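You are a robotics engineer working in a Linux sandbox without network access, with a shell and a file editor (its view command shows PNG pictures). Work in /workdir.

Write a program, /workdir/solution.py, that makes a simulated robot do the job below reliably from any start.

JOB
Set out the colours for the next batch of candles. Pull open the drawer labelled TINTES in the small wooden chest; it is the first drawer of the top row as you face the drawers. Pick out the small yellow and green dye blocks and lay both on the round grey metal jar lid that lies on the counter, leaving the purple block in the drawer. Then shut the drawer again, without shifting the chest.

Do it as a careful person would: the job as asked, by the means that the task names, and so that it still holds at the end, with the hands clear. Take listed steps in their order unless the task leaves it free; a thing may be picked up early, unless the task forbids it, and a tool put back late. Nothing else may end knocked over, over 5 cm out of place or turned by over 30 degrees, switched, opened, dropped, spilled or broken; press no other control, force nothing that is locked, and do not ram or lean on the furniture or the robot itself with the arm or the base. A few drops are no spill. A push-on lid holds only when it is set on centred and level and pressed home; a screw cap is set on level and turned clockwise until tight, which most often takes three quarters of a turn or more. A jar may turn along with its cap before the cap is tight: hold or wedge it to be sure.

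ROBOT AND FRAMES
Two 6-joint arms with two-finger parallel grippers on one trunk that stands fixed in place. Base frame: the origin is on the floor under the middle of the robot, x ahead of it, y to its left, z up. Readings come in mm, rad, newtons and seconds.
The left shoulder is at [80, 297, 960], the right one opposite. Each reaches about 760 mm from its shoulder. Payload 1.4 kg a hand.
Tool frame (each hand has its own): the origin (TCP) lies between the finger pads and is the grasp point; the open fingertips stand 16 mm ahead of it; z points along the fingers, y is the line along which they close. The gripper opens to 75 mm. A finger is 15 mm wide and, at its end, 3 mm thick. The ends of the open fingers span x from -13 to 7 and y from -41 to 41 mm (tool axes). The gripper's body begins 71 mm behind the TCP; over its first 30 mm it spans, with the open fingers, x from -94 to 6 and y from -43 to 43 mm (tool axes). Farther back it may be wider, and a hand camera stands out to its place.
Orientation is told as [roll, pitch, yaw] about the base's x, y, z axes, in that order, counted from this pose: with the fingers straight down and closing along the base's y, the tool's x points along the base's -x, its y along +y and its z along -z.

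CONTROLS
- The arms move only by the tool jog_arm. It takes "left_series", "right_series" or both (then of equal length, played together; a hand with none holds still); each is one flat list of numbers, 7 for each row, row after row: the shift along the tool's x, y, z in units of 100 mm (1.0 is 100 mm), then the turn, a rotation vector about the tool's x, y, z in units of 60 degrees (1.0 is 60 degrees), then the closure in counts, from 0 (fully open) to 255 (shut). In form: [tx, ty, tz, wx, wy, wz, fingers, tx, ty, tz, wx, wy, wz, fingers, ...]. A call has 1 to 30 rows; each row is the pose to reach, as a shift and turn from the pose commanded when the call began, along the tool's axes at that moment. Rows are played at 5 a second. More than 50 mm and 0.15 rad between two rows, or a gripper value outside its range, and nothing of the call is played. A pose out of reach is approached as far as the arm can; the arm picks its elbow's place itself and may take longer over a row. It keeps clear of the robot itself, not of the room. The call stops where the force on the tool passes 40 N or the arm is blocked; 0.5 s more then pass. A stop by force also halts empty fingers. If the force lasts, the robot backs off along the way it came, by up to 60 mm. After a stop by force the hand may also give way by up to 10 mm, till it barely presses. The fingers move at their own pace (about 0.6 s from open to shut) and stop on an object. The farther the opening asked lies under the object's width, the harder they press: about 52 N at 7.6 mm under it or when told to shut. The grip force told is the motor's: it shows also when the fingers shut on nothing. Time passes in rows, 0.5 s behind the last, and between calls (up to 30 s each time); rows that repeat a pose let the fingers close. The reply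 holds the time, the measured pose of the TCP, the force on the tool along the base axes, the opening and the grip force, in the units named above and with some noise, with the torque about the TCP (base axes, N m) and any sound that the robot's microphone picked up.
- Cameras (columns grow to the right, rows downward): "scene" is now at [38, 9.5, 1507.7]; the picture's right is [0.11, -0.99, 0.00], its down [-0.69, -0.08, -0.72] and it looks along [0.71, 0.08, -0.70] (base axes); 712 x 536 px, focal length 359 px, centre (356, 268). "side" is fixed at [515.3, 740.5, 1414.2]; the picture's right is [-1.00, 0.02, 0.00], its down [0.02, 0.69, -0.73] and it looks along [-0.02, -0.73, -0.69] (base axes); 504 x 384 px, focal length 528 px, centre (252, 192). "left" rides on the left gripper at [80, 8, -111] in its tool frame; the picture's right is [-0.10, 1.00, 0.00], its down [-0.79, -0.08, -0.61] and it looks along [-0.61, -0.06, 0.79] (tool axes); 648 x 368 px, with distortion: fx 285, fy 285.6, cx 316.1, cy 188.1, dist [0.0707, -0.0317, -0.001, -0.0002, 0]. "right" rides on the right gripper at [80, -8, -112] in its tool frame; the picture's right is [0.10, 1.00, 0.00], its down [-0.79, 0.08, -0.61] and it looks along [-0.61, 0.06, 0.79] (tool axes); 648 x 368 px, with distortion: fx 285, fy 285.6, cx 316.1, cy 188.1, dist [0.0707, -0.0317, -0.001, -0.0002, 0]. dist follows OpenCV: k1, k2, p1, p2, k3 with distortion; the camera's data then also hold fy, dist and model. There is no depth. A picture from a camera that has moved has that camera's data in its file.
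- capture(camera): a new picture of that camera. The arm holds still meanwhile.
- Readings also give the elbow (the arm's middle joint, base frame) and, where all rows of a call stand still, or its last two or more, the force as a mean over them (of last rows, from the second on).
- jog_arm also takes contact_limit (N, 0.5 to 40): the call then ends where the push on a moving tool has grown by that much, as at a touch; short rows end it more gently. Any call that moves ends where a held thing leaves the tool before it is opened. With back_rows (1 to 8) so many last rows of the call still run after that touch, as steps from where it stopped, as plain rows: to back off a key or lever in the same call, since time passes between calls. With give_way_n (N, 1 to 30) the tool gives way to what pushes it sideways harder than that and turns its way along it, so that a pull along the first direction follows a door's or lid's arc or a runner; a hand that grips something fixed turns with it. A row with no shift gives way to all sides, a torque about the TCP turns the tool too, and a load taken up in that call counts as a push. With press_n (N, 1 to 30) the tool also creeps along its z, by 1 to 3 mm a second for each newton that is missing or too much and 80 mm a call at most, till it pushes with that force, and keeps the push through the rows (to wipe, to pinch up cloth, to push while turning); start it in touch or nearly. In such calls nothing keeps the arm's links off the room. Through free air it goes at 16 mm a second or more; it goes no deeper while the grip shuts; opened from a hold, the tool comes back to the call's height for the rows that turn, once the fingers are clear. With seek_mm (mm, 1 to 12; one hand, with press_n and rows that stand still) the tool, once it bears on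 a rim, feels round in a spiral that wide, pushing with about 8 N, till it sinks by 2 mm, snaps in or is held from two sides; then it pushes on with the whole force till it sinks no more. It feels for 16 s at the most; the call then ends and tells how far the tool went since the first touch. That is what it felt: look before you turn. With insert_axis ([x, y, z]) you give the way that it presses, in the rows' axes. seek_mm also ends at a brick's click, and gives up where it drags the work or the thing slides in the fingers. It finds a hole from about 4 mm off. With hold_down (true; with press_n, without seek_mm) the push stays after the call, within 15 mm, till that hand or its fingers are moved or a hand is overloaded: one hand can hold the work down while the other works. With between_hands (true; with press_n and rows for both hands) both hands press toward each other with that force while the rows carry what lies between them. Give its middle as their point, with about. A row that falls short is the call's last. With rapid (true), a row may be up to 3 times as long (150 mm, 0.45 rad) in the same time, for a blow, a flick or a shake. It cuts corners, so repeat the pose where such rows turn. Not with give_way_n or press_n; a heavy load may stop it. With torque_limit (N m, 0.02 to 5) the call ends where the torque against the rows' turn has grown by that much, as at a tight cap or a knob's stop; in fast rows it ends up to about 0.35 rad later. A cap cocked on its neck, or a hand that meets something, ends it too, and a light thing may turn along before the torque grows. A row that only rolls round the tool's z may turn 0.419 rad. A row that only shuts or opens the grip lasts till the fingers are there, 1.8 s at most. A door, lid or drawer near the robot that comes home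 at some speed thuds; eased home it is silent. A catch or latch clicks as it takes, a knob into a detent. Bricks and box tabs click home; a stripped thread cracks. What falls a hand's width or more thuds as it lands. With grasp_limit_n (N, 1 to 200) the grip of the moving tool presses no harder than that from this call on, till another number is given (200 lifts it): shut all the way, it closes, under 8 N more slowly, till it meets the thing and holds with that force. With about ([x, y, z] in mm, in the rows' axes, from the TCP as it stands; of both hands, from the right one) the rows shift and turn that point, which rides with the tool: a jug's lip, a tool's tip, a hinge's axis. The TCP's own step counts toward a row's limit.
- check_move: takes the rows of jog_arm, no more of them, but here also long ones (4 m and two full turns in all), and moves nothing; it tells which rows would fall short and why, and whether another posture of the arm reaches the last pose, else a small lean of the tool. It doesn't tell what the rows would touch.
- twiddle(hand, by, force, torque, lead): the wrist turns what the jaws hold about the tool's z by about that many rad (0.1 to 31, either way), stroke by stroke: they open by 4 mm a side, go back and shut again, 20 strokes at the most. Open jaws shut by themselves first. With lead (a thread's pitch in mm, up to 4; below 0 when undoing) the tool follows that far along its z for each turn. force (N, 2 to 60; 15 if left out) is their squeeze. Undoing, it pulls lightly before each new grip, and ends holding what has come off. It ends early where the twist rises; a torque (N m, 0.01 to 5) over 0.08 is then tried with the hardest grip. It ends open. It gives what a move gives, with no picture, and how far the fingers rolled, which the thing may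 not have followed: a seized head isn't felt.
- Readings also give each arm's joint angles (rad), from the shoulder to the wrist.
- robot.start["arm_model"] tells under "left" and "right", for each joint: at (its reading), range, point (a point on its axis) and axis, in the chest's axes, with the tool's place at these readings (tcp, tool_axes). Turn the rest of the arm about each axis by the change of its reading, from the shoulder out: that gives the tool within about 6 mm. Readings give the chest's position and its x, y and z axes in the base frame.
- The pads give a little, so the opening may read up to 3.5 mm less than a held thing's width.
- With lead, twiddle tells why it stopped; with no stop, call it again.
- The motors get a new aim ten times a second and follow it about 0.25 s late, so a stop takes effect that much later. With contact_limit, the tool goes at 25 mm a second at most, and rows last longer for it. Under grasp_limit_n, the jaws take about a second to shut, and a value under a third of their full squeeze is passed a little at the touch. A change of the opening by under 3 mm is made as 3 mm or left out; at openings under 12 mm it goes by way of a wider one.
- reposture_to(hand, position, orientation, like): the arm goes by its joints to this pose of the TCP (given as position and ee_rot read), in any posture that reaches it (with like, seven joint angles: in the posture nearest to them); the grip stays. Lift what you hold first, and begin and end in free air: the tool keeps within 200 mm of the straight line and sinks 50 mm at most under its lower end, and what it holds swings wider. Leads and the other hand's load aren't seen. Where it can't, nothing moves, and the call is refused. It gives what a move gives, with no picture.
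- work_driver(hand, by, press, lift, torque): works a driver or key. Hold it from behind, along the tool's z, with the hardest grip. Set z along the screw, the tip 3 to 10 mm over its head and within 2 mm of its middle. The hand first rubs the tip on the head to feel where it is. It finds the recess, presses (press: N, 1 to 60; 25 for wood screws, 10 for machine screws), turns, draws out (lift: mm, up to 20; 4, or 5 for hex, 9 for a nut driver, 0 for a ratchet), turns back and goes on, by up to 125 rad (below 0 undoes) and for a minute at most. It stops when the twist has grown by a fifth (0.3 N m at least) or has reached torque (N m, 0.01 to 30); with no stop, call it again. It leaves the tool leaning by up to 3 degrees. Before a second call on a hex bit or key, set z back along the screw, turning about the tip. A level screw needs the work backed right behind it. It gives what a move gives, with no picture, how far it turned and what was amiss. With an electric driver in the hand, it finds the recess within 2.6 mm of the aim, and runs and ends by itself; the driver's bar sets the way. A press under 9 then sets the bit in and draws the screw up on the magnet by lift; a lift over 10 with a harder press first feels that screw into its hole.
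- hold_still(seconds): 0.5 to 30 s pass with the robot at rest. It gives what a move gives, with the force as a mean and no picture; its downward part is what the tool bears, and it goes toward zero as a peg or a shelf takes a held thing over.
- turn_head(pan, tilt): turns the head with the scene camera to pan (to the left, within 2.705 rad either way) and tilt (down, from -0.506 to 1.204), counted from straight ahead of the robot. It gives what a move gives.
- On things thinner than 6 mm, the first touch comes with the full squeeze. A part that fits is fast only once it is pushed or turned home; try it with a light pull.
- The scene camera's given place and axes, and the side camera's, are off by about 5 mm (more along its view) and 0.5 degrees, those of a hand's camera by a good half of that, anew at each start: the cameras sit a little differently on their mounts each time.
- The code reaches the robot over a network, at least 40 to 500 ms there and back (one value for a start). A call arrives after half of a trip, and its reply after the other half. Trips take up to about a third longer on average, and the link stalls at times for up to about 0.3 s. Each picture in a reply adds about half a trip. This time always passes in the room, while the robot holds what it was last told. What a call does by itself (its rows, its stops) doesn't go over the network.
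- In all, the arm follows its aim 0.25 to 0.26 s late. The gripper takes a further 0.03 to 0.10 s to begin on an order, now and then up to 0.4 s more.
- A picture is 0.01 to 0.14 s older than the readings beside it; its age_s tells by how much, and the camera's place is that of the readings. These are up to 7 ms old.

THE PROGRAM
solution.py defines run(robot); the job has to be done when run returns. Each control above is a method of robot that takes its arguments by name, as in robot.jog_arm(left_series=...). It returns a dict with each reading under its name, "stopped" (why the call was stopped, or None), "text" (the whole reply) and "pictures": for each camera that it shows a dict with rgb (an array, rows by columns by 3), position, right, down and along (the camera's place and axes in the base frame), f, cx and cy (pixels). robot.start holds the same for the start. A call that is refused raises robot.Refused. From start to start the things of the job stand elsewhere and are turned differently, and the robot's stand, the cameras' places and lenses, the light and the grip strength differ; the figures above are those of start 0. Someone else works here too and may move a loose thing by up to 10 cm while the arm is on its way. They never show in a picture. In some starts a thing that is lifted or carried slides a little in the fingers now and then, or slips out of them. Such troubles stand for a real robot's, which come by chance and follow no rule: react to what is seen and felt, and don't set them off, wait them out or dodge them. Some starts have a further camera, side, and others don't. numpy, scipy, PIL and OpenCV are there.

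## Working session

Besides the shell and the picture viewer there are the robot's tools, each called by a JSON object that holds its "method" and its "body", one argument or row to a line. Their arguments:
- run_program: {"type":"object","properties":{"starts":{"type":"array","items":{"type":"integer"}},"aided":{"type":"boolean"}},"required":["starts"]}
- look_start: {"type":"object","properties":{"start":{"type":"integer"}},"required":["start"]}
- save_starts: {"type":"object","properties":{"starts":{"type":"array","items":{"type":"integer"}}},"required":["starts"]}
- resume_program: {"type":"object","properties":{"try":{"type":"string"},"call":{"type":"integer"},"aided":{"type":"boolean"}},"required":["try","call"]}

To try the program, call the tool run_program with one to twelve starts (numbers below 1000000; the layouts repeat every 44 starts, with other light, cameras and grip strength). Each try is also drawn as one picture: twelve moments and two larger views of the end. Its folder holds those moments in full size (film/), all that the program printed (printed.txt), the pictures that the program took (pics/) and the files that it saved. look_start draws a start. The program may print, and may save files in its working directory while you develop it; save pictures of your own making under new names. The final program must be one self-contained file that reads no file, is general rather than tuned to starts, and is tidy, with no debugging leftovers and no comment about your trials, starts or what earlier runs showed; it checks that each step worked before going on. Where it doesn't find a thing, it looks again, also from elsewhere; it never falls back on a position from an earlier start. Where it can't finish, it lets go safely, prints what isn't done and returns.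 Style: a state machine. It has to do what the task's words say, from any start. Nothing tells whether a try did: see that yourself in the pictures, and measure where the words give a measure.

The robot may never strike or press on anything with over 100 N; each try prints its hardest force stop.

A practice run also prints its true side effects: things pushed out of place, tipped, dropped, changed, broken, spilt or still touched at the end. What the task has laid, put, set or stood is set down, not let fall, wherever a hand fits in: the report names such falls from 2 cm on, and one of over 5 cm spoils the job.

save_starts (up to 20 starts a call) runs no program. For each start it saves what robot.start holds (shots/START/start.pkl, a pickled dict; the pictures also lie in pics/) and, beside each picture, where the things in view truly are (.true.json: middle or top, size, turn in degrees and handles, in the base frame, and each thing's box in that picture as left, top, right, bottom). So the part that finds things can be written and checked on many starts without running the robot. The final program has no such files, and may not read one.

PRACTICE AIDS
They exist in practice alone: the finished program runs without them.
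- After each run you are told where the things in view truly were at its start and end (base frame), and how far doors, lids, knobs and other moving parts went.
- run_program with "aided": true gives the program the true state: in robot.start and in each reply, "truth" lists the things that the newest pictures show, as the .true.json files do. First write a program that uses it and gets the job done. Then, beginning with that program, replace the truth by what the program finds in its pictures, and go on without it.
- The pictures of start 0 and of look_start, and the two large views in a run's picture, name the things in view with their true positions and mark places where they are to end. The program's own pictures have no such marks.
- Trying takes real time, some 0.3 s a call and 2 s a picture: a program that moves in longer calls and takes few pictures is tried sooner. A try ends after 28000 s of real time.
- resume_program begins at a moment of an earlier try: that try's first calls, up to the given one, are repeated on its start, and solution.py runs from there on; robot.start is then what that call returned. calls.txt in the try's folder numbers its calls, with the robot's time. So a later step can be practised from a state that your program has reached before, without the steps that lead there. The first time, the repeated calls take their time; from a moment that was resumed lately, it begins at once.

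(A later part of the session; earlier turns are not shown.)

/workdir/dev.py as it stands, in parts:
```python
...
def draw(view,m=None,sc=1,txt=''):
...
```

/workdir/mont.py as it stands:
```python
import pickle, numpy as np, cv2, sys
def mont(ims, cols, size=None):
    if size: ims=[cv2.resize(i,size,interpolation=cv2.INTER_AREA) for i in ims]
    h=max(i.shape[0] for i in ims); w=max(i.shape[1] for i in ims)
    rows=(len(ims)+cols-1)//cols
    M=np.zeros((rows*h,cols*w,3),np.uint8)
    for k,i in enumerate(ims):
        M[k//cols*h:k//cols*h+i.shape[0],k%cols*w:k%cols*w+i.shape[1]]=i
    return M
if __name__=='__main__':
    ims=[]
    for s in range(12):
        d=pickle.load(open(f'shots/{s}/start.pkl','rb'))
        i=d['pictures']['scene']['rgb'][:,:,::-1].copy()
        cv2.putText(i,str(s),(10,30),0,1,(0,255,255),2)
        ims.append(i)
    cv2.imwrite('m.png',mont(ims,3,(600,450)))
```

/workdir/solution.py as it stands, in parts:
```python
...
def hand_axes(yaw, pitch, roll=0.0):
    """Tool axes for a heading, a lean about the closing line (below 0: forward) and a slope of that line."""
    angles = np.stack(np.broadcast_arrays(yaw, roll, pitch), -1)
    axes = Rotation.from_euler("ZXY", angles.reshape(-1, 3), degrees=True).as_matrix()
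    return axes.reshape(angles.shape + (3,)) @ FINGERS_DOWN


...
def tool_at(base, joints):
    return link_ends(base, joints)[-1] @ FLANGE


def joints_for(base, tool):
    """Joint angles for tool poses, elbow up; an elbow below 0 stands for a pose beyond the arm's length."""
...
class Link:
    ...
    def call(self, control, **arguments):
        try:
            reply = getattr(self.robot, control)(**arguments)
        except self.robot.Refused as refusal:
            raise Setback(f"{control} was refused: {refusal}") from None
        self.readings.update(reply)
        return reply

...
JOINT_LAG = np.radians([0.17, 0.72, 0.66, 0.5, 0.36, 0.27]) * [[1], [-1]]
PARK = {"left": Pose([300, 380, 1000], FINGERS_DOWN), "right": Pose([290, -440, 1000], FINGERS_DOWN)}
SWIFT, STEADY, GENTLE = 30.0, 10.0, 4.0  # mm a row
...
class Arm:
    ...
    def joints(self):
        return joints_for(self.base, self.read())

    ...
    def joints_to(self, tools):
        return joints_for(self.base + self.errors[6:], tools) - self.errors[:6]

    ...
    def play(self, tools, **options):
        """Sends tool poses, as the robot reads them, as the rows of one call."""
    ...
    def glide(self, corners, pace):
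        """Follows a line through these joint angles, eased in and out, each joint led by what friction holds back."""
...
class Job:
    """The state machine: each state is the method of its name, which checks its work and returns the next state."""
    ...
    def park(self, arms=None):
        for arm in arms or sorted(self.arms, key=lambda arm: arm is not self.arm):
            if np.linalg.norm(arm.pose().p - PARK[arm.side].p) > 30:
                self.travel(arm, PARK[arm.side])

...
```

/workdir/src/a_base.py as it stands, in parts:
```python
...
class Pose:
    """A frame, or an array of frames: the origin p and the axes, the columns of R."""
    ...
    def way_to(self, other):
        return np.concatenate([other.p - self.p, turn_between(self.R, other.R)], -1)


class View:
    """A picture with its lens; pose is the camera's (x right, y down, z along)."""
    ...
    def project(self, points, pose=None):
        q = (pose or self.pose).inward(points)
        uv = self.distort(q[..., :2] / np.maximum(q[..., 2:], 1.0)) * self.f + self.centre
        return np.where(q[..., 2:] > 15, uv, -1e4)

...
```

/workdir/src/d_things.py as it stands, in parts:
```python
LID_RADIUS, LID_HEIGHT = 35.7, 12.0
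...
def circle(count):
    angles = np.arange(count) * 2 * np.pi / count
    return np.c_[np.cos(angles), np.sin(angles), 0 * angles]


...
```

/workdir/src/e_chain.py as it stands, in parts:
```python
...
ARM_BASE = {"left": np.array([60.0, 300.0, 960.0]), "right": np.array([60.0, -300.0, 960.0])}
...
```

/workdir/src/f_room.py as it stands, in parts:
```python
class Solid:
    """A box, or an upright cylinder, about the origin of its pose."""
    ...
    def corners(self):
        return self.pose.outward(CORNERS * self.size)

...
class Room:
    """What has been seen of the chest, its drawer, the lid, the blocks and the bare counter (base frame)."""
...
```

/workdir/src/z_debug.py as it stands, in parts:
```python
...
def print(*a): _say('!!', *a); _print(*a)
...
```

View /workdir/runs/009_start28/film.png

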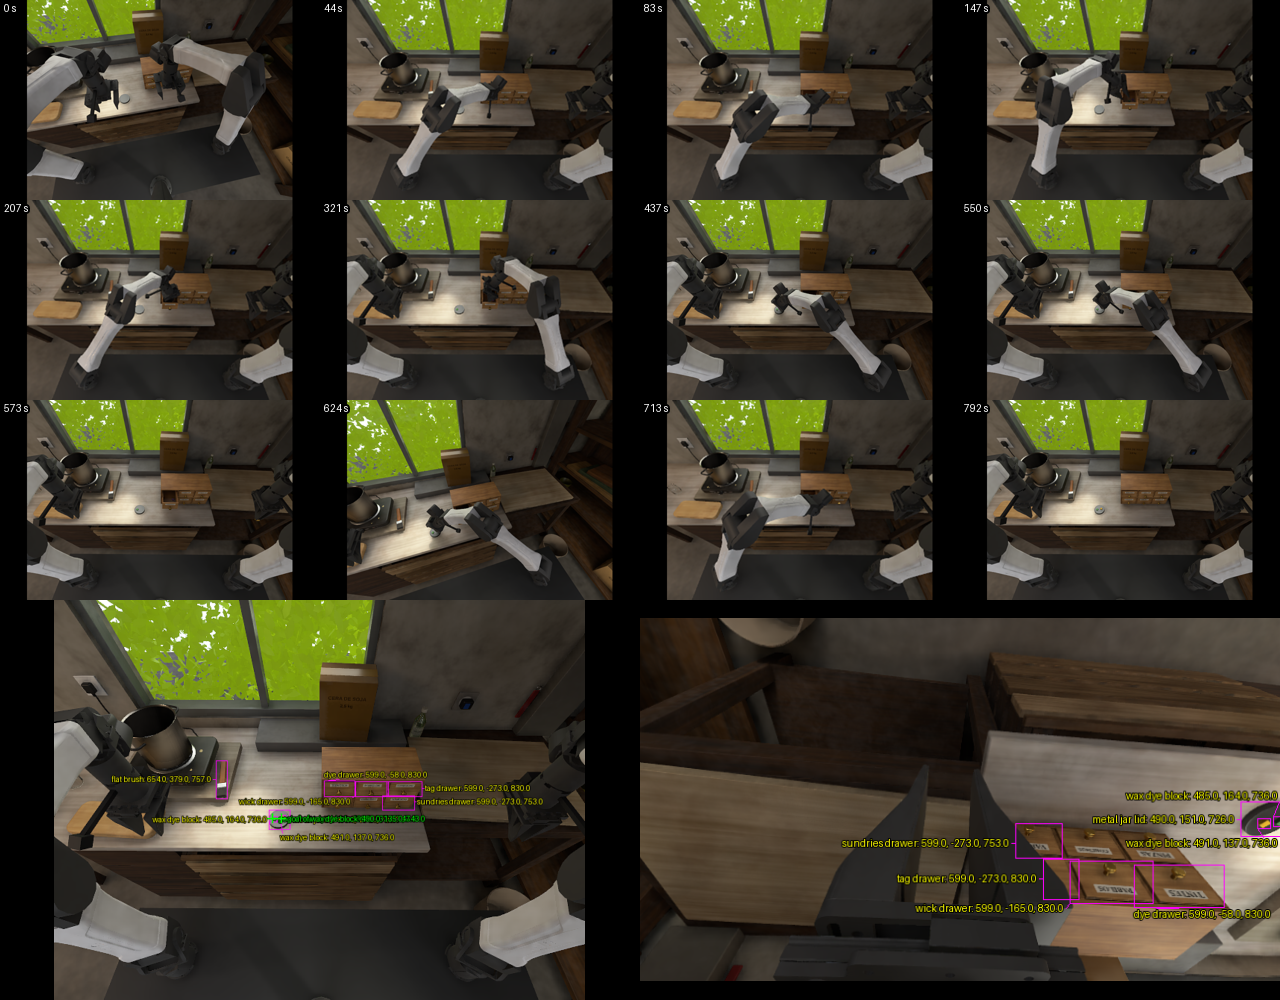

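```bash
cd /workdir; cat dev.py; cat runs/009_start28/printed.txt; head -c 1500 runs/009_start28/calls.txt; ls runs/009_start28/pics | head -5; ls runs/009_start28/pics | wc -l
```

```text
import glob,pickle,time
for _f in sorted(glob.glob('/workdir/src/[a-y]_*.py')): exec(compile(open(_f).read(),_f,'exec'))
from vis import caps
from mont import mont
np.set_printoptions(precision=2,suppress=True,linewidth=200)
def tool(st,h): return Pose(st[h+'_position'],Rotation.from_euler('xyz',st[h+'_ee_rot']).as_matrix()@FINGERS_DOWN)
def truth(run):
    T={}
    for tag,r in pickle.load(open(run+'/log.pkl','rb')):
        for t in r.get('truth',[]): T.setdefault(t['name'],t)
    return T
def true_chest(run):
    k=np.array(truth(run)['dye drawer']['handles'][0]); return Pose(k-KNOB,np.eye(3))
def draw(view,m=None,sc=1,txt=''):
    im=(255*(view.rgb[:,:,::-1]/255)**0.7).astype(np.uint8).copy()
    im=(im*(0.6+0.4*view.free[...,None])).astype(np.uint8)
    im=cv2.resize(im,None,fx=sc,fy=sc,interpolation=cv2.INTER_CUBIC)
    if m is not None:
        for u,ok,s in zip(m.line.uv,m.found,m.line.sign):
            if abs(u).max()<2000: cv2.circle(im,tuple(((u+.5)*sc-.5).round().astype(int).tolist()),1,((0,255,0) if s else (255,200,0)) if ok else (0,0,255),-1)
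    cv2.putText(im,txt,(5,im.shape[0]-8),0,0.5,(0,255,255),1)
    return im
def shower(v,ch,op):
    lo,hi,_,_=chest_parts(op); o=ch.inward(v.pose.p)
    def shown(P):
        Q=ch.inward(P).reshape(-1,3)-o
        return v.sees(v.project(P))&(cast(o,unit(Q),lo,hi)[0]>np.linalg.norm(Q,axis=1)-0.5).reshape(P.shape[:-1])
    return shown
LAY_BLOCK: the scene camera does not find the chest
LAY_BLOCK: the scene camera does not find the chest
Done: the yellow and the green block lie on the lid, and the drawer is shut.
FT OD FB PB LB LB FB FB PB LB LB LB LB LB R FT LB R FT LB FB FB SD CJ | calls 529 pics 119 cpu 50
1 3.3 s jog_arm
2 8.1 s jog_arm
3 9.5 s turn_head
4 9.8 s capture
5 11.9 s capture
6 12.7 s capture
7 17.4 s jog_arm
8 21.1 s jog_arm
9 22.7 s jog_arm
10 23.0 s capture
11 25.2 s jog_arm
12 26.5 s jog_arm
13 27.7 s jog_arm
14 28.9 s jog_arm
15 30.1 s jog_arm
16 30.3 s capture
17 33.2 s jog_arm
18 34.4 s jog_arm
19 35.6 s jog_arm
20 36.8 s jog_arm
21 38.0 s jog_arm
22 38.2 s capture
23 40.2 s jog_arm
24 41.4 s jog_arm
25 42.6 s jog_arm
26 43.8 s jog_arm
27 45.0 s jog_arm
28 45.3 s capture
29 47.1 s jog_arm
30 48.3 s jog_arm
31 49.6 s jog_arm
32 50.8 s jog_arm
33 52.0 s jog_arm
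34 52.3 s capture
35 54.3 s jog_arm
36 55.5 s jog_arm
37 56.7 s jog_arm
38 57.9 s jog_arm
39 59.1 s jog_arm
40 59.4 s capture
41 62.2 s jog_arm
42 63.4 s jog_arm
43 64.6 s jog_arm
44 65.8 s jog_arm
45 66.1 s capture
46 68.0 s jog_arm
47 69.2 s jog_arm
48 70.3 s jog_arm
49 71.5 s jog_arm
50 72.7 s jog_arm
51 72.9 s capture
52 77.2 s jog_arm
53 80.0 s jog_arm
54 80.3 s capture
55 83.3 s jog_arm
56 83.7 s capture
57 88.1 s jog_arm
58 89.3 s jog_arm
59 90.5 s jog_arm
60 91.8 s jog_arm
61 93.0 s jog_arm
62 93.3 s capture
63 95.9 s jog_arm
64 97.1 s jog_arm
65 98.3 s jog_arm
66 99.5 s jog_arm
67 100.7 s jog_arm
68 101.0 s capture
69 103.8 s jog_arm
70 105.0 s jog_arm
71 106.2 s jog_arm
72 107.4 s jog_arm
73 108.6 s jog_arm
74 108.8 s capture
75 111.7 s jog_arm
76 112.9 s jog_arm
77 114.1 s jog_arm
78 115.3 s jog_arm
79 116.5 s jog_arm
80 116.7 s capture
81 119.6 s jog_arm
82 120.8 s jog_arm
83 122.2 s jog_arm
000_left.json
000_left.png
000_right.json
000_right.png
000_scene.json
246
```

```bash
cd /workdir; cat mont.py; cat >> dev.py <<'EOF'
def views(run):
    out={}
    for d in pickle.load(open(run+'/views.pkl','rb')):
        v=View.__new__(View); v.rgb=d['rgb'].astype(np.float32); v.free=d['free'].astype(np.float32); v.pose=Pose(*d['pose']); v.f,v.centre,v.dist=d['f'],d['centre'],d['dist']; v.d=d
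        out[d['n']]=v
    return out
def room_of(v):
    r=Room(); d=v.d; r.chest=d['chest'] and Pose(*d['chest']); r.opening=d['opening']; r.lid=d['lid']; r.blocks={c:Solid(Pose(p,R),s) for c,(p,R,s) in d['blocks'].items()}; return r
def overlay(v,sc=1,txt='',lid=True):
    im=draw(v,None,sc,txt or str(v.d['n'])); e=v.d['extra']; r=room_of(v)
    P=lambda u: tuple(((np.clip(u,-3000,3000)+.5)*sc-.5).round().astype(int).tolist())
    for u,ok,s in zip(e['uv'],e['found'],e['sign']):
        cv2.circle(im,P(u),1,((0,255,0) if s else (255,200,0)) if ok else (0,0,255),-1)
    if lid and r.lid is not None:
        for u in v.project(r.lid+LID_RADIUS*circle(40)): cv2.circle(im,P(u),1,(255,0,255),-1)
    for b in r.blocks.values():
        for u in v.project(b.corners()[1::2]): cv2.circle(im,P(u),1,(255,255,255),-1)
    return im
EOF
cat > t30.py <<'EOF'
from dev import *
import sys
V=views(sys.argv[1]); ims=[overlay(V[int(n)]) for n in sys.argv[2:]]
ims=[cv2.resize(i,(648,368)) for i in ims]
while len(ims)%2: ims.append(ims[0]*0)
cv2.imwrite('/tmp/o.png',np.vstack([np.hstack(ims[i:i+2]) for i in range(0,len(ims),2)]))
EOF
python t30.py runs/009_start28 144 162 264 296 309 464
```

```text
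import pickle, numpy as np, cv2, sys
def mont(ims, cols, size=None):
    if size: ims=[cv2.resize(i,size,interpolation=cv2.INTER_AREA) for i in ims]
    h=max(i.shape[0] for i in ims); w=max(i.shape[1] for i in ims)
    rows=(len(ims)+cols-1)//cols
    M=np.zeros((rows*h,cols*w,3),np.uint8)
    for k,i in enumerate(ims):
        M[k//cols*h:k//cols*h+i.shape[0],k%cols*w:k%cols*w+i.shape[1]]=i
    return M
if __name__=='__main__':
    ims=[]
    for s in range(12):
        d=pickle.load(open(f'shots/{s}/start.pkl','rb'))
        i=d['pictures']['scene']['rgb'][:,:,::-1].copy()
        cv2.putText(i,str(s),(10,30),0,1,(0,255,255),2)
        ims.append(i)
    cv2.imwrite('m.png',mont(ims,3,(600,450)))
```

View /tmp/o.png

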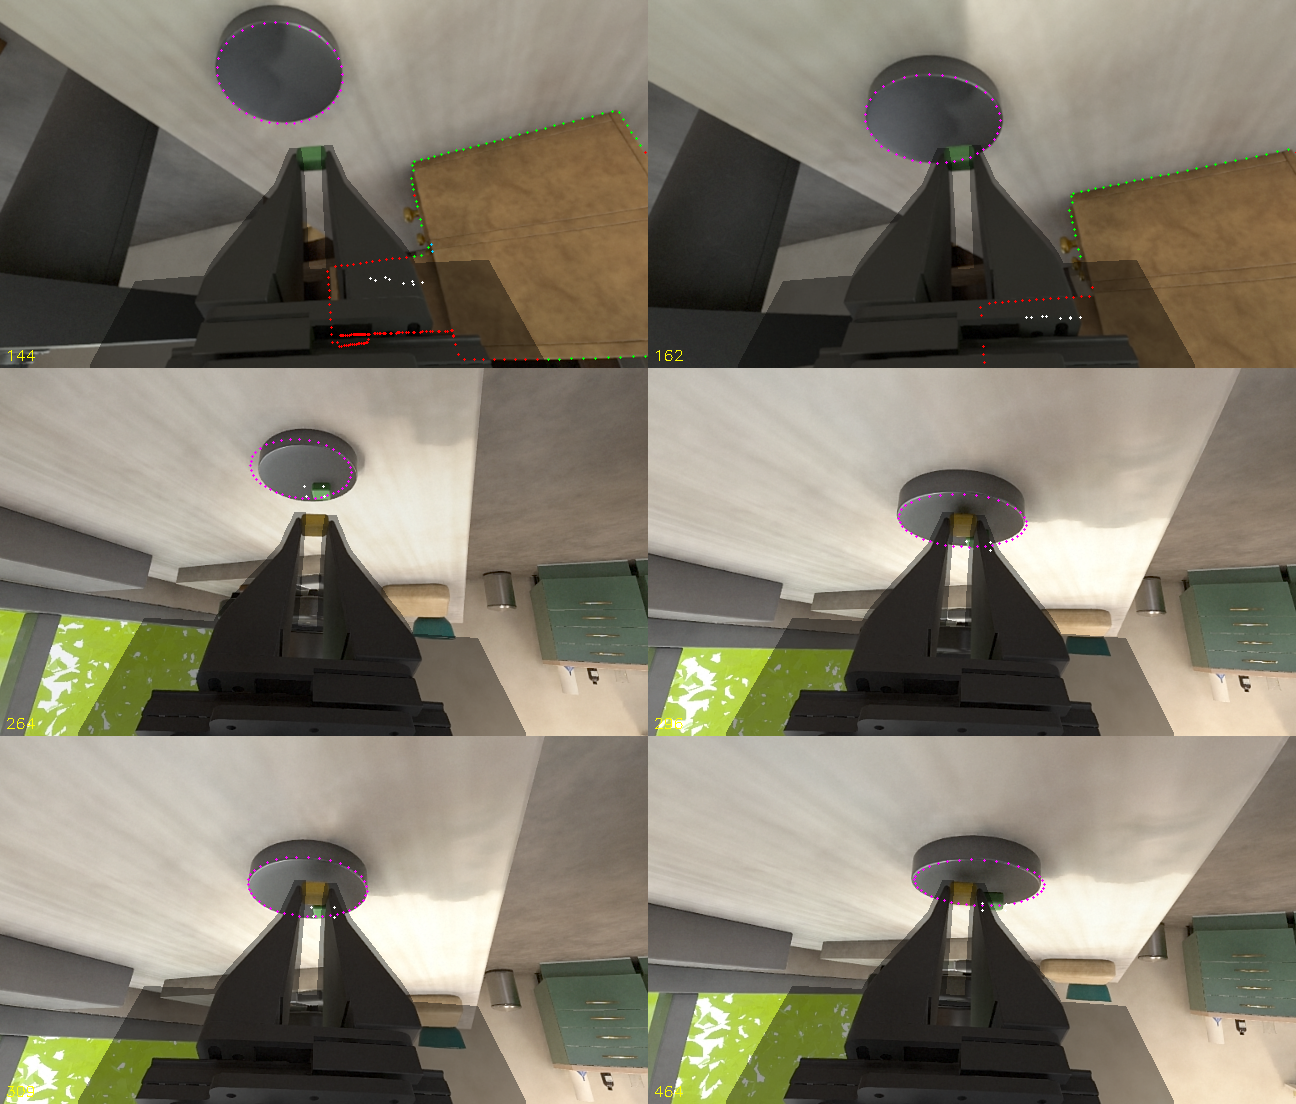

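```bash
cd /workdir; ls runs/007_start17 runs/008_start23; ls; cat > /tmp/exp.py <<'EOF'

import pickle
def run(robot):
    job = Job(robot); job.park(); rng = np.random.default_rng(1); L = []
    for arm, p, ang in ((job.arms[0], [480, 20, 980], (-60, -25)), (job.arms[1], [560, -60, 980], (70, -35))):
        arm.glide(arm.joints_to(Pose(p, hand_axes(*ang))), SWIFT)
        home = arm.joints()
        for k in range(60):
            n = [2, 4, 8][k % 3]
            now = arm.joints(); cmd = joints_for(arm.base, arm.command)
            step = np.radians(rng.choice([0.1, 0.25, 0.6, 1.5], 6)) * np.where(rng.random(6) < 0.5 + 8 * (home - now), 1, -1)
            lead = np.sign(step) * JOINT_LAG[0]
            same = np.sign(cmd - now) == np.sign(step)
            aim = np.where(same, cmd + step, now + step + lead)
            first = np.where(same, cmd, now + 0.6 * lead)
            rows = np.linspace(first, aim, n)
            arm.play(tool_at(arm.base, rows))
            after = arm.joints()
            if k % 5 == 0:
                arm.link.call('hold_still', seconds=1.0)
            L.append(dict(side=arm.side, n=n, now=now, cmd=cmd, aim=aim, step=step, same=same, after=after, later=arm.joints(), raw=arm.link.readings[arm.side + '_joint angles']))
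        arm.glide(arm.joints_to(PARK[arm.side]), SWIFT)
    pickle.dump(L, open('fr.pkl', 'wb'))
EOF
cat src/[a-y]_*.py /tmp/exp.py > solution.py
```

```text
runs/007_start17:
calls.txt
film
film.png
log.pkl
pics
printed.txt
solution.py

runs/008_start23:
calls.txt
film
film.png
log.pkl
pics
printed.txt
probe.json
solution.py
an1.pkl
an1.py
an1.txt
an2.py
ba.py
build.sh
cands.pkl
dev.py
e1.py
e2.py
e3.py
e4.py
e5.py
ff0.npy
fitfinger.py
kin.py
lay.py
lib0.py
m.png
m2.png
mont.py
pics
pl_a.txt
pl_b.txt
plan0.py
poses.pkl
reach.py
runs
shots
show.py
solution.py
src
st1.py
st2.py
start0
t1.py
t10.py
t11.py
t12.py
t13.py
t14.py
t15.py
t16.py
t17.py
t18.py
t19.py
t2.py
t20.py
t3.py
t30.py
t4.py
t5.py
t6.py
t7.py
t8.py
t9.py
tab.py
tour17.png
tour23.png
tour28.png
tour5.png
tour7.png
tour84.png
vis.py
zoom.py
```

{"method": "run_program", "body": {
  "starts": [28,17,5]
}}

```text
start 28: the program ran to its end; ended at 287 s after 152 calls; force stops 0; side effects: none; picture: runs/010_start28/film.png
truly, at the start (base frame, mm): dye drawer middle [599.0, -58.0, 830.0], slid to 0.0 (shut 0.0, open 100.0); metal jar lid middle [490.0, 151.0, 726.0], turned 2.0 degrees; wick drawer middle [599.0, -165.0, 830.0], slid to 0.0 (shut 0.0, open 100.0); tag drawer middle [599.0, -272.0, 830.0], slid to 0.0 (shut 0.0, open 100.0); small drawer chest middle [620.0, -165.0, 801.0], turned -90.0 degrees; cork drawer middle [599.0, -165.0, 753.0], slid to 0.0 (shut 0.0, open 100.0); clip drawer middle [599.0, -58.0, 753.0], slid to 0.0 (shut 0.0, open 100.0); sundries drawer middle [599.0, -272.0, 753.0], slid to 0.0 (shut 0.0, open 100.0)
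truly, at the end (base frame, mm): dye drawer middle [599.0, -58.0, 830.0], slid to 0.0 (shut 0.0, open 100.0); metal jar lid middle [490.0, 151.0, 726.0], turned 2.0 degrees; tag drawer middle [599.0, -272.0, 830.0], slid to 0.0 (shut 0.0, open 100.0); black hot plate dial middle [591.0, 575.0, 786.0], turned to 0.0 degrees (shut 0.0, open 180.0); flat brush middle [654.0, 379.0, 757.0], turned -170.0 degrees; sundries drawer middle [599.0, -272.0, 753.0], slid to 0.0 (shut 0.0, open 100.0); wick drawer middle [599.0, -165.0, 830.0], slid to 0.0 (shut 0.0, open 100.0)
truly, parts that move: dye drawer slides from 0 (shut) to 100 (open) mm: 0 at the start, 0 to 0 on the way, 0 at the end; wick drawer slides from 0 (shut) to 100 (open) mm: 0 at the start, 0 to 0 on the way, 0 at the end; tag drawer slides from 0 (shut) to 100 (open) mm: 0 at the start, 0 to 0 on the way, 0 at the end; cork drawer slides from 0 (shut) to 100 (open) mm: 0 at the start, 0 to 0 on the way, 0 at the end; clip drawer slides from 0 (shut) to 100 (open) mm: 0 at the start, 0 to 0 on the way, 0 at the end; sundries drawer slides from 0 (shut) to 100 (open) mm: 0 at the start, 0 to 0 on the way, 0 at the end; black hot plate dial turns from 0 (shut) to 180 (open) degrees: 0 at the start, 0 to 0 on the way, 0 at the end

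start 17: the program ran to its end; ended at 281 s after 152 calls; force stops 0; side effects: none; picture: runs/010_start17/film.png
truly, at the start (base frame, mm): dye drawer middle [731.0, -73.0, 830.0], slid to 0.0 (shut 0.0, open 100.0); metal jar lid middle [620.0, 90.0, 726.0], turned -69.0 degrees; wick drawer middle [731.0, -180.0, 830.0], slid to 0.0 (shut 0.0, open 100.0); tag drawer middle [731.0, -288.0, 830.0], slid to 0.0 (shut 0.0, open 100.0); cork drawer middle [731.0, -180.0, 753.0], slid to 0.0 (shut 0.0, open 100.0); small drawer chest middle [752.0, -180.0, 801.0], turned -90.0 degrees; sundries drawer middle [731.0, -288.0, 753.0], slid to 0.0 (shut 0.0, open 100.0); clip drawer middle [731.0, -73.0, 753.0], slid to 0.0 (shut 0.0, open 100.0)
truly, at the end (base frame, mm): dye drawer middle [731.0, -73.0, 830.0], slid to 0.0 (shut 0.0, open 100.0); metal jar lid middle [620.0, 90.0, 726.0], turned -69.0 degrees; black hot plate dial middle [641.0, 525.0, 786.0], turned to 0.0 degrees (shut 0.0, open 180.0)
truly, parts that move: dye drawer slides from 0 (shut) to 100 (open) mm: 0 at the start, 0 to 0 on the way, 0 at the end; wick drawer slides from 0 (shut) to 100 (open) mm: 0 at the start, 0 to 0 on the way, 0 at the end; tag drawer slides from 0 (shut) to 100 (open) mm: 0 at the start, 0 to 0 on the way, 0 at the end; cork drawer slides from 0 (shut) to 100 (open) mm: 0 at the start, 0 to 0 on the way, 0 at the end; sundries drawer slides from 0 (shut) to 100 (open) mm: 0 at the start, 0 to 0 on the way, 0 at the end; clip drawer slides from 0 (shut) to 100 (open) mm: 0 at the start, 0 to 0 on the way, 0 at the end; black hot plate dial turns from 0 (shut) to 180 (open) degrees: 0 at the start, 0 to 0 on the way, 0 at the end

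start 5: the program ran to its end; ended at 246 s after 152 calls; force stops 0; side effects: none; picture: runs/010_start5/film.png
truly, at the start (base frame, mm): dye drawer middle [531.0, -123.0, 830.0], slid to 0.0 (shut 0.0, open 100.0); metal jar lid middle [481.0, 165.0, 726.0], turned 25.0 degrees; tag drawer middle [531.0, -337.0, 830.0], slid to 0.0 (shut 0.0, open 100.0); sundries drawer middle [531.0, -337.0, 753.0], slid to 0.0 (shut 0.0, open 100.0); wick drawer middle [531.0, -230.0, 830.0], slid to 0.0 (shut 0.0, open 100.0); clip drawer middle [531.0, -123.0, 753.0], slid to 0.0 (shut 0.0, open 100.0); flat brush middle [654.0, 279.0, 757.0], turned -170.0 degrees; small drawer chest middle [552.0, -230.0, 801.0], turned -90.0 degrees; cork drawer middle [531.0, -230.0, 753.0], slid to 0.0 (shut 0.0, open 100.0)
truly, at the end (base frame, mm): dye drawer middle [531.0, -123.0, 830.0], slid to 0.0 (shut 0.0, open 100.0); metal jar lid middle [481.0, 165.0, 726.0], turned 25.0 degrees; tag drawer middle [531.0, -337.0, 830.0], slid to 0.0 (shut 0.0, open 100.0); sundries drawer middle [531.0, -337.0, 753.0], slid to 0.0 (shut 0.0, open 100.0); wick drawer middle [531.0, -230.0, 830.0], slid to 0.0 (shut 0.0, open 100.0); black hot plate dial middle [591.0, 475.0, 786.0], turned to 0.0 degrees (shut 0.0, open 180.0); small drawer chest middle [552.0, -230.0, 801.0], turned -90.0 degrees; rounded board middle [480.0, 615.0, 736.0], turned -93.0 degrees; cork drawer middle [531.0, -230.0, 753.0], slid to 0.0 (shut 0.0, open 100.0); flat brush middle [654.0, 279.0, 757.0], turned -170.0 degrees
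truly, parts that move: dye drawer slides from 0 (shut) to 100 (open) mm: 0 at the start, 0 to 0 on the way, 0 at the end; tag drawer slides from 0 (shut) to 100 (open) mm: 0 at the start, 0 to 0 on the way, 0 at the end; sundries drawer slides from 0 (shut) to 100 (open) mm: 0 at the start, 0 to 0 on the way, 0 at the end; wick drawer slides from 0 (shut) to 100 (open) mm: 0 at the start, 0 to 0 on the way, 0 at the end; clip drawer slides from 0 (shut) to 100 (open) mm: 0 at the start, 0 to 0 on the way, 0 at the end; cork drawer slides from 0 (shut) to 100 (open) mm: 0 at the start, 0 to 0 on the way, 0 at the end; black hot plate dial turns from 0 (shut) to 180 (open) degrees: 0 at the start, 0 to 0 on the way, 0 at the end
```

```bash
cd /workdir; cat > t31.py <<'EOF'
from dev import *
D=np.degrees
for s in (28,17,5):
    L=pickle.load(open(f'runs/010_start{s}/fr.pkl','rb'))
    for side in ('left','right'):
        l=[x for x in L if x['side']==side]
        A=lambda k:np.array([x[k] for x in l])
        lead=D(A('aim')-A('after'))*np.sign(A('step')); step=D(np.abs(A('step'))); moved=D(A('after')-A('now'))*np.sign(A('step')); n=A('n'); same=A('same')
        print(s,side,'creep later',D(np.abs(A('later')-A('after'))[::5]).max(0))
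        for nn in (2,4,8):
            m=(n==nn)[:,None]&(moved>0.08)
            print('  n',nn,'lead mean',np.array([lead[m[:,j],j].mean() for j in range(6)]),'sd',np.array([lead[m[:,j],j].std() for j in range(6)]))
        if s==28 and side=='left':
            for j in (0,1,2):
                print('joint',j)
                for k in range(30): print('   n',n[k],'same' if same[k,j] else 'rev ','step %5.2f moved %5.2f lead before %5.2f after %5.2f'%(D(l[k]['step'][j]),D(l[k]['after'][j]-l[k]['now'][j]),D(l[k]['cmd'][j]-l[k]['now'][j]),D(l[k]['aim'][j]-l[k]['after'][j])))
EOF
python t31.py
```

```text
28 left creep later [0.06 0.13 0.37 0.2  0.09 0.1 ]
  n 2 lead mean [ 0.23  0.65 -0.06  0.09  0.32  0.15] sd [0.09 0.27 0.51 0.33 0.14 0.11]
  n 4 lead mean [0.14 0.55 0.23 0.16 0.33 0.18] sd [0.1  0.32 0.47 0.3  0.17 0.11]
  n 8 lead mean [ 0.15  0.56 -0.21  0.05  0.29  0.16] sd [0.11 0.29 0.37 0.4  0.12 0.1 ]
joint 0
   n 2 same step -0.25 moved -0.17 lead before -0.25 after -0.33
   n 4 rev  step  0.10 moved  0.27 lead before -0.27 after  0.00
   n 8 same step  1.50 moved  1.40 lead before  0.00 after  0.11
   n 2 rev  step -1.50 moved -1.38 lead before  0.11 after -0.29
   n 4 rev  step  0.25 moved  0.31 lead before -0.29 after  0.11
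   n 8 same step  0.60 moved  0.63 lead before  0.11 after  0.08
   n 2 rev  step -0.25 moved -0.32 lead before  0.08 after -0.10
   n 4 rev  step  0.25 moved  0.30 lead before -0.10 after  0.12
   n 8 same step  0.25 moved  0.27 lead before  0.12 after  0.10
   n 2 rev  step -0.25 moved -0.20 lead before  0.10 after -0.22
   n 4 rev  step  0.10 moved  0.18 lead before -0.22 after  0.09
   n 8 rev  step -0.10 moved -0.21 lead before  0.10 after -0.06
   n 2 rev  step  1.50 moved  1.48 lead before -0.06 after  0.19
   n 4 rev  step -0.10 moved -0.28 lead before  0.19 after  0.01
   n 8 rev  step -0.10 moved -0.15 lead before  0.01 after -0.12
   n 2 same step -0.60 moved -0.36 lead before -0.12 after -0.36
   n 4 same step -1.50 moved -1.56 lead before -0.34 after -0.28
   n 8 rev  step  0.60 moved  0.64 lead before -0.28 after  0.13
   n 2 same step  0.10 moved  0.08 lead before  0.13 after  0.15
   n 4 same step  1.50 moved  1.40 lead before  0.15 after  0.25
   n 8 rev  step -0.60 moved -0.43 lead before  0.25 after -0.34
   n 2 same step -0.10 moved -0.16 lead before -0.33 after -0.27
   n 4 same step -1.50 moved -1.52 lead before -0.27 after -0.25
   n 8 rev  step  0.25 moved  0.34 lead before -0.25 after  0.08
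   n 2 rev  step -0.60 moved -0.35 lead before  0.08 after -0.42
   n 4 rev  step  0.60 moved  0.78 lead before -0.42 after -0.01
   n 8 same step -0.25 moved -0.17 lead before -0.06 after -0.14
   n 2 rev  step  1.50 moved  1.48 lead before -0.14 after  0.19
   n 4 rev  step -0.10 moved -0.19 lead before  0.19 after -0.08
   n 8 same step -1.50 moved -1.38 lead before -0.08 after -0.20
joint 1
   n 2 same step  0.60 moved  0.13 lead before  0.66 after  1.13
   n 4 rev  step -0.10 moved -0.54 lead before  1.06 after -0.28
   n 8 rev  step  0.10 moved  0.24 lead before -0.28 after  0.58
   n 2 same step  0.25 moved  0.20 lead before  0.58 after  0.63
   n 4 rev  step -0.10 moved -0.48 lead before  0.63 after -0.34
   n 8 same step -0.60 moved -0.33 lead before -0.34 after -0.61
   n 2 same step -0.10 moved -0.22 lead before -0.58 after -0.46
   n 4 same step -0.60 moved -0.18 lead before -0.46 after -0.88
   n 8 same step -1.50 moved -1.20 lead before -0.88 after -1.18
   n 2 rev  step  0.10 moved  0.20 lead before -1.18 after  0.62
   n 4 same step  0.60 moved  1.01 lead before  0.62 after  0.20
   n 8 same step  0.60 moved  0.49 lead before  0.22 after  0.34
   n 2 same step  1.50 moved  1.03 lead before  0.34 after  0.80
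   n 4 rev  step -0.25 moved  0.19 lead before  0.80 after -1.16
   n 8 rev  step  0.10 moved  0.49 lead before -1.16 after  0.33
   n 2 rev  step -1.50 moved -1.91 lead before  0.33 after -0.31
   n 4 rev  step  0.60 moved  1.02 lead before -0.28 after  0.30
   n 8 same step  1.50 moved  1.00 lead before  0.30 after  0.80
   n 2 rev  step -0.60 moved -0.00 lead before  0.80 after -1.32
   n 4 same step -0.25 moved -0.90 lead before -1.32 after -0.67
   n 8 rev  step  0.60 moved  0.98 lead before -0.67 after  0.34
   n 2 rev  step -0.60 moved -0.62 lead before  0.31 after -0.70
   n 4 same step -0.10 moved -0.15 lead before -0.70 after -0.66
   n 8 same step -0.25 moved -0.47 lead before -0.66 after -0.43
   n 2 rev  step  0.10 moved  0.10 lead before -0.43 after  0.72
   n 4 same step  0.60 moved  0.98 lead before  0.72 after  0.34
   n 8 rev  step -1.50 moved -1.73 lead before  0.20 after -0.49
   n 2 rev  step  0.60 moved  0.99 lead before -0.49 after  0.33
   n 4 same step  0.25 moved  0.34 lead before  0.33 after  0.24
   n 8 same step  1.50 moved  0.98 lead before  0.24 after  0.76
joint 2
   n 2 rev  step  1.50 moved  2.50 lead before -0.57 after -0.34
   n 4 same step -1.50 moved -1.04 lead before -0.40 after -0.86
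   n 8 same step -0.60 moved -1.22 lead before -0.86 after -0.23
   n 2 same step -0.60 moved -0.44 lead before -0.23 after -0.40
   n 4 same step -0.60 moved -0.45 lead before -0.40 after -0.54
   n 8 same step -0.60 moved -1.21 lead before -0.54 after  0.07
   n 2 same step  0.25 moved -0.39 lead before  0.15 after  0.79
   n 4 same step  0.25 moved  0.32 lead before  0.79 after  0.72
   n 8 rev  step -1.50 moved -2.77 lead before  0.72 after  0.61
   n 2 same step  0.60 moved  0.90 lead before  0.61 after  0.32
   n 4 same step  0.60 moved  0.92 lead before  0.32 after -0.01
   n 8 rev  step  0.60 moved  1.04 lead before -0.04 after  0.22
   n 2 rev  step -0.10 moved -0.47 lead before  0.22 after -0.29
   n 4 rev  step  0.25 moved  0.45 lead before -0.29 after  0.46
   n 8 same step  0.10 moved  0.99 lead before  0.46 after -0.43
   n 2 rev  step  0.60 moved  2.06 lead before -0.43 after -0.80
   n 4 rev  step  0.25 moved  0.52 lead before -0.88 after  0.39
   n 8 same step  1.50 moved  2.21 lead before  0.39 after -0.32
   n 2 same step -1.50 moved -2.78 lead before -0.32 after  0.97
   n 4 same step  1.50 moved  1.86 lead before  0.97 after  0.61
   n 8 rev  step -1.50 moved -2.04 lead before  0.61 after -0.12
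   n 2 rev  step  0.10 moved  1.06 lead before -0.04 after -0.30
   n 4 same step -0.25 moved -1.25 lead before -0.30 after  0.69
   n 8 rev  step -0.25 moved -1.01 lead before  0.69 after  0.10
   n 2 rev  step -1.50 moved -1.28 lead before  0.10 after -0.88
   n 4 rev  step  1.50 moved  1.23 lead before -0.88 after  0.93
   n 8 same step  0.10 moved  1.75 lead before  1.15 after -0.50
   n 2 same step -0.10 moved -1.34 lead before -0.50 after  0.74
   n 4 same step  0.60 moved  1.02 lead before  0.74 after  0.32
   n 8 same step  0.10 moved  0.50 lead before  0.32 after -0.08
28 right creep later [0.12 0.15 0.26 0.19 0.43 0.29]
  n 2 lead mean [ 0.25  0.6  -0.16  0.11  0.25  0.21] sd [0.09 0.33 0.72 0.38 0.17 0.1 ]
  n 4 lead mean [ 0.18  0.65 -0.23  0.03  0.26  0.2 ] sd [0.09 0.47 0.69 0.43 0.11 0.17]
  n 8 lead mean [ 0.2   0.47 -0.15  0.07  0.3   0.19] sd [0.06 0.38 0.64 0.38 0.19 0.14]
17 left creep later [0.04 0.16 0.33 0.18 0.11 0.06]
  n 2 lead mean [ 0.17  0.68 -0.28 -0.16  0.22  0.23] sd [0.11 0.39 0.61 0.32 0.1  0.13]
  n 4 lead mean [ 0.17  0.62 -0.16  0.12  0.31  0.27] sd [0.12 0.31 0.69 0.4  0.15 0.12]
  n 8 lead mean [ 0.16  0.47 -0.29  0.16  0.27  0.19] sd [0.08 0.49 0.6  0.47 0.15 0.16]
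17 right creep later [0.05 0.38 0.66 0.43 0.11 0.14]
  n 2 lead mean [ 0.23  0.67 -0.11  0.03  0.28  0.23] sd [0.11 0.72 0.9  0.82 0.17 0.13]
  n 4 lead mean [ 0.17  0.68 -0.35 -0.08  0.33  0.17] sd [0.08 0.52 0.96 0.56 0.16 0.19]
  n 8 lead mean [ 0.17  0.59 -0.07  0.17  0.32  0.18] sd [0.1  0.4  0.72 0.44 0.12 0.16]
5 left creep later [0.04 0.16 0.49 0.22 0.17 0.13]
  n 2 lead mean [ 0.19  0.55 -0.08  0.08  0.22  0.27] sd [0.1  0.5  0.64 0.46 0.13 0.13]
  n 4 lead mean [ 0.16  0.61 -0.16  0.03  0.28  0.24] sd [0.12 0.3  0.58 0.41 0.17 0.15]
  n 8 lead mean [ 0.15  0.64 -0.02  0.15  0.27  0.24] sd [0.11 0.27 0.38 0.28 0.2  0.15]
5 right creep later [0.03 0.32 1.04 0.72 0.09 0.12]
  n 2 lead mean [ 0.22  0.73 -0.08  0.11  0.28  0.24] sd [0.08 0.4  0.82 0.39 0.18 0.14]
  n 4 lead mean [ 0.19  0.47 -0.19  0.07  0.27  0.27] sd [0.1  0.52 0.73 0.62 0.17 0.15]
  n 8 lead mean [ 0.2   0.41 -0.16  0.12  0.29  0.28] sd [0.09 0.39 0.46 0.48 0.15 0.16]
```

```bash
cd /workdir; cat > t31.py <<'EOF'
from dev import *
D=np.degrees
for s in (28,17,5):
    L=pickle.load(open(f'runs/010_start{s}/fr.pkl','rb'))
    for side in ('left','right'):
        l=[x for x in L if x['side']==side]
        A=lambda k:np.array([x[k] for x in l])
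        raw=A('raw'); lat=A('later')
        print(s,side,raw[0],lat[0])
        X=np.c_[raw[:,[0,1,3,4,5,6]]]
        for j in range(6):
            c=np.polyfit(X[:,j],lat[:,j],1); sg=np.sign(c[0]); r=D(lat[:,j]-sg*X[:,j]); print('   j',j,'slope %.2f'%c[0],'offset %.2f sd %.3f'%(r.mean(),r.std()),end=';')
        print()
        T=tool_at(ARM_BASE[side],A('after')[::5]); U=tool_at(ARM_BASE[side],lat[::5]); d=T.way_to(U); print('  hold: pos sd',d[:,:3].std(0),'rot sd mrad',1e3*d[:,3:].std(0))
EOF
python t31.py
```

```text
28 left [ 0.56  0.8   0.    0.78  1.18  1.37 -0.44] [-0.56 -0.78  0.53  1.42 -0.2   0.44]
   j 0 slope -1.00 offset 0.00 sd 0.039;   j 1 slope 0.99 offset -90.03 sd 0.099;   j 2 slope 1.01 offset -13.70 sd 0.176;   j 3 slope 1.02 offset 13.73 sd 0.111;   j 4 slope 1.00 offset -90.01 sd 0.048;   j 5 slope -1.01 offset 0.00 sd 0.051;
  hold: pos sd [0.31 0.35 0.73] rot sd mrad [1.48 2.09 0.66]
28 right [ 0.34  0.89  0.    0.59  1.16  1.13 -0.74] [ 0.34 -0.69  0.36  1.39  0.44 -0.74]
   j 0 slope 1.01 offset -0.01 sd 0.034;   j 1 slope 1.00 offset -90.02 sd 0.108;   j 2 slope 0.99 offset -13.71 sd 0.204;   j 3 slope 1.00 offset 13.74 sd 0.135;   j 4 slope -0.99 offset 90.01 sd 0.050;   j 5 slope 1.02 offset 0.00 sd 0.058;
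  hold: pos sd [0.26 0.28 0.53] rot sd mrad [1.85 1.91 1.73]
17 left [ 0.56  0.81  0.    0.74  1.2   1.37 -0.45] [-0.57 -0.76  0.51  1.44 -0.2   0.45]
   j 0 slope -1.01 offset -0.01 sd 0.039;   j 1 slope 1.00 offset -90.04 sd 0.099;   j 2 slope 0.99 offset -13.70 sd 0.163;   j 3 slope 0.99 offset 13.74 sd 0.109;   j 4 slope 0.99 offset -90.00 sd 0.052;   j 5 slope -1.00 offset -0.01 sd 0.052;
  hold: pos sd [0.21 0.09 0.6 ] rot sd mrad [1.05 1.45 0.38]
17 right [ 0.34  0.86  0.    0.65  1.14  1.13 -0.74] [ 0.34 -0.71  0.41  1.38  0.44 -0.74]
   j 0 slope 0.99 offset 0.00 sd 0.038;   j 1 slope 0.98 offset -90.04 sd 0.122;   j 2 slope 0.99 offset -13.69 sd 0.217;   j 3 slope 0.99 offset 13.73 sd 0.149;   j 4 slope -1.00 offset 90.00 sd 0.048;   j 5 slope 1.01 offset 0.00 sd 0.052;
  hold: pos sd [0.1  0.26 0.2 ] rot sd mrad [0.83 0.93 1.28]
5 left [ 0.56  0.8   0.    0.77  1.19  1.38 -0.45] [-0.56 -0.77  0.53  1.43 -0.19  0.44]
   j 0 slope -1.01 offset 0.00 sd 0.038;   j 1 slope 1.00 offset -90.04 sd 0.088;   j 2 slope 1.01 offset -13.67 sd 0.144;   j 3 slope 1.00 offset 13.71 sd 0.093;   j 4 slope 1.00 offset -90.00 sd 0.051;   j 5 slope -1.00 offset 0.00 sd 0.049;
  hold: pos sd [0.16 0.18 0.51] rot sd mrad [0.93 1.14 1.  ]
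5 right [ 0.34  0.87  0.    0.57  1.16  1.13 -0.74] [ 0.34 -0.7   0.32  1.41  0.44 -0.74]
   j 0 slope 0.99 offset -0.00 sd 0.031;   j 1 slope 0.98 offset -90.03 sd 0.117;   j 2 slope 0.98 offset -13.69 sd 0.234;   j 3 slope 0.97 offset 13.72 sd 0.143;   j 4 slope -1.01 offset 89.99 sd 0.055;   j 5 slope 1.00 offset -0.00 sd 0.056;
  hold: pos sd [0.19 0.09 0.59] rot sd mrad [0.64 1.16 1.  ]
```

```bash
cd /workdir; cat > t31.py <<'EOF'
from dev import *
import matplotlib; matplotlib.use('Agg'); import matplotlib.pyplot as plt
D=np.degrees
fig,ax=plt.subplots(5,2,figsize=(18,13))
for c,(s,side) in enumerate(((28,'left'),(17,'right'))):
    L=pickle.load(open(f'runs/010_start{s}/fr.pkl','rb'))
    l=[x for x in L if x['side']==side]
    A=lambda k:np.array([x[k] for x in l])
    raw=A('raw'); sg=1 if side=='right' else -1
    q=D(np.c_[sg*raw[:,0],raw[:,1]-np.pi/2,raw[:,3]-np.radians(13.7),raw[:,4]+np.radians(13.73),-sg*(raw[:,5]-np.pi/2),sg*raw[:,6]])
    aim=D(A('aim'))
    for j in range(5):
        ax[j,c].plot(aim[:,j],'r.-'); ax[j,c].plot(q[:,j],'b.-'); ax[j,c].grid()
plt.tight_layout(); plt.savefig('/tmp/o.png',dpi=80)
EOF
python t31.py
```

```text
Traceback (most recent call last):
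  File "/workdir/t31.py", line 2, in <module>
    import matplotlib; matplotlib.use('Agg'); import matplotlib.pyplot as plt
    ^^^^^^^^^^^^^^^^^
ModuleNotFoundError: No module named 'matplotlib'
```

View /tmp/o.png

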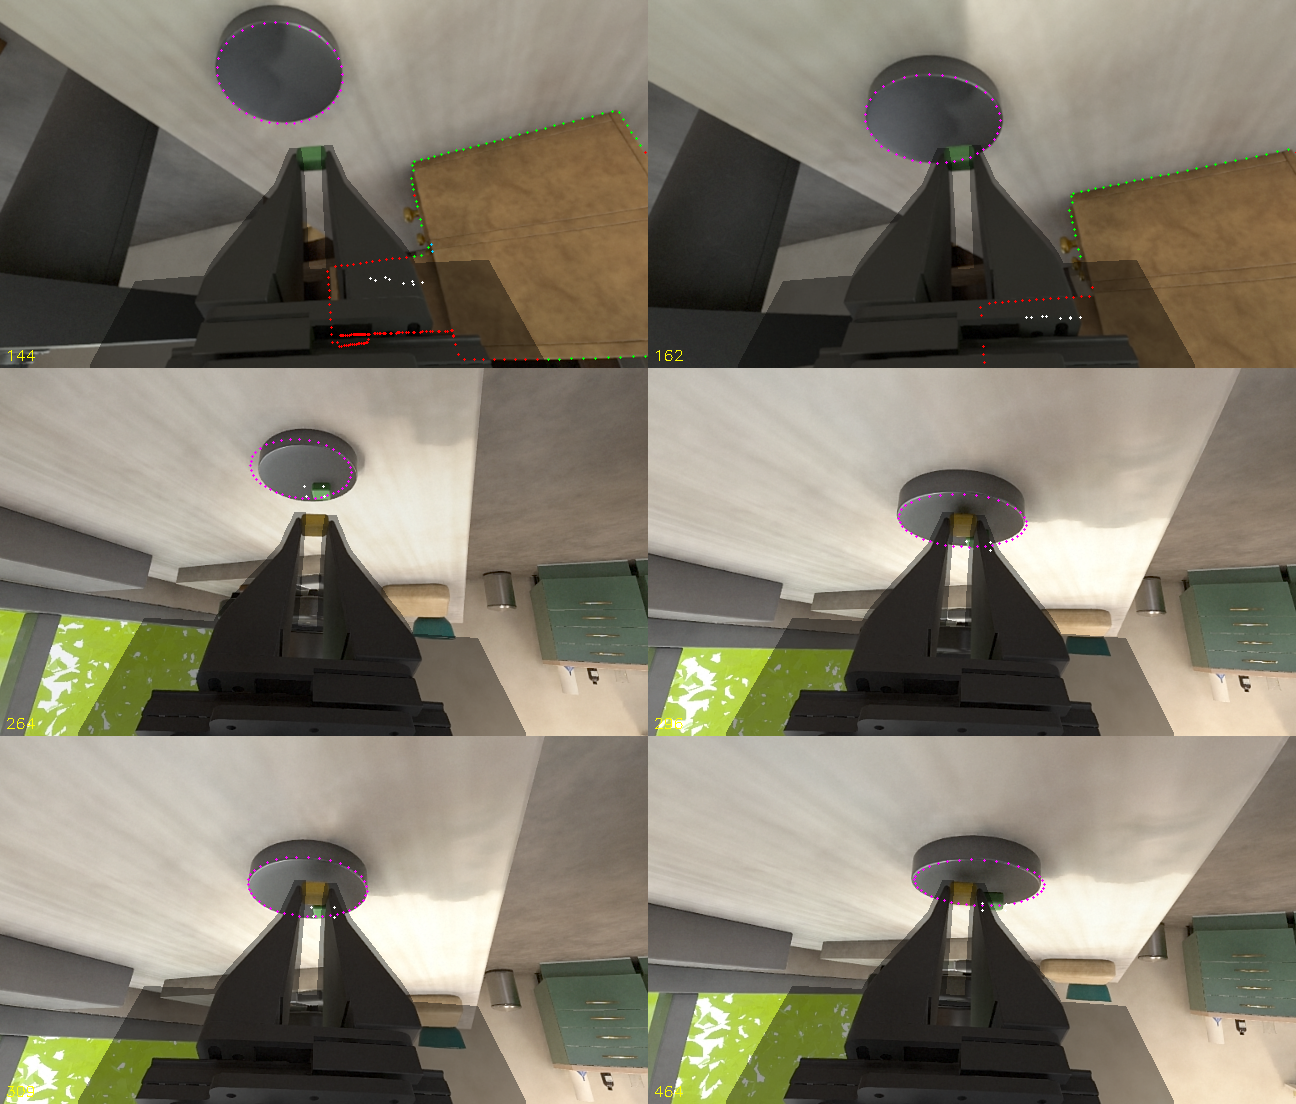

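```bash
cd /workdir; cat >> dev.py <<'EOF'
def plot(series,w=700,h=220,txt=''):
    im=np.full((h,w,3),255,np.uint8); allv=np.concatenate(series); lo,hi=allv.min(),allv.max()+1e-9
    Y=lambda v:(h-10-(v-lo)/(hi-lo)*(h-20))
    for g in np.arange(np.ceil(lo),hi,1.0): cv2.line(im,(0,int(Y(g))),(w,int(Y(g))),(220,220,220),1)
    for s,c in zip(series,((0,0,255),(255,0,0),(0,160,0))):
        p=np.c_[10+np.arange(len(s))*(w-20)/(len(s)-1),Y(s)].astype(np.int32); cv2.polylines(im,[p],False,c,1,cv2.LINE_AA)
        for u in p: cv2.circle(im,tuple(u.tolist()),2,c,-1)
    cv2.putText(im,txt,(5,12),0,0.45,(0,0,0),1); return im
EOF
cat > t31.py <<'EOF'
from dev import *
D=np.degrees
cols=[]
for c,(s,side) in enumerate(((28,'left'),(17,'right'))):
    L=pickle.load(open(f'runs/010_start{s}/fr.pkl','rb'))
    l=[x for x in L if x['side']==side]
    A=lambda k:np.array([x[k] for x in l])
    raw=A('raw'); sg=1 if side=='right' else -1
    q=D(np.c_[sg*raw[:,0],raw[:,1]-np.pi/2,raw[:,3]-np.radians(13.7),raw[:,4]+np.radians(13.73),-sg*(raw[:,5]-np.pi/2),sg*raw[:,6]])
    aim=D(A('aim'))
    cols.append(np.vstack([plot([aim[:,j],q[:,j]],txt=f'{s} {side} j{j}') for j in range(5)]))
cv2.imwrite('/tmp/o.png',np.hstack(cols))
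EOF
python t31.py
```

```text
(no output)
```

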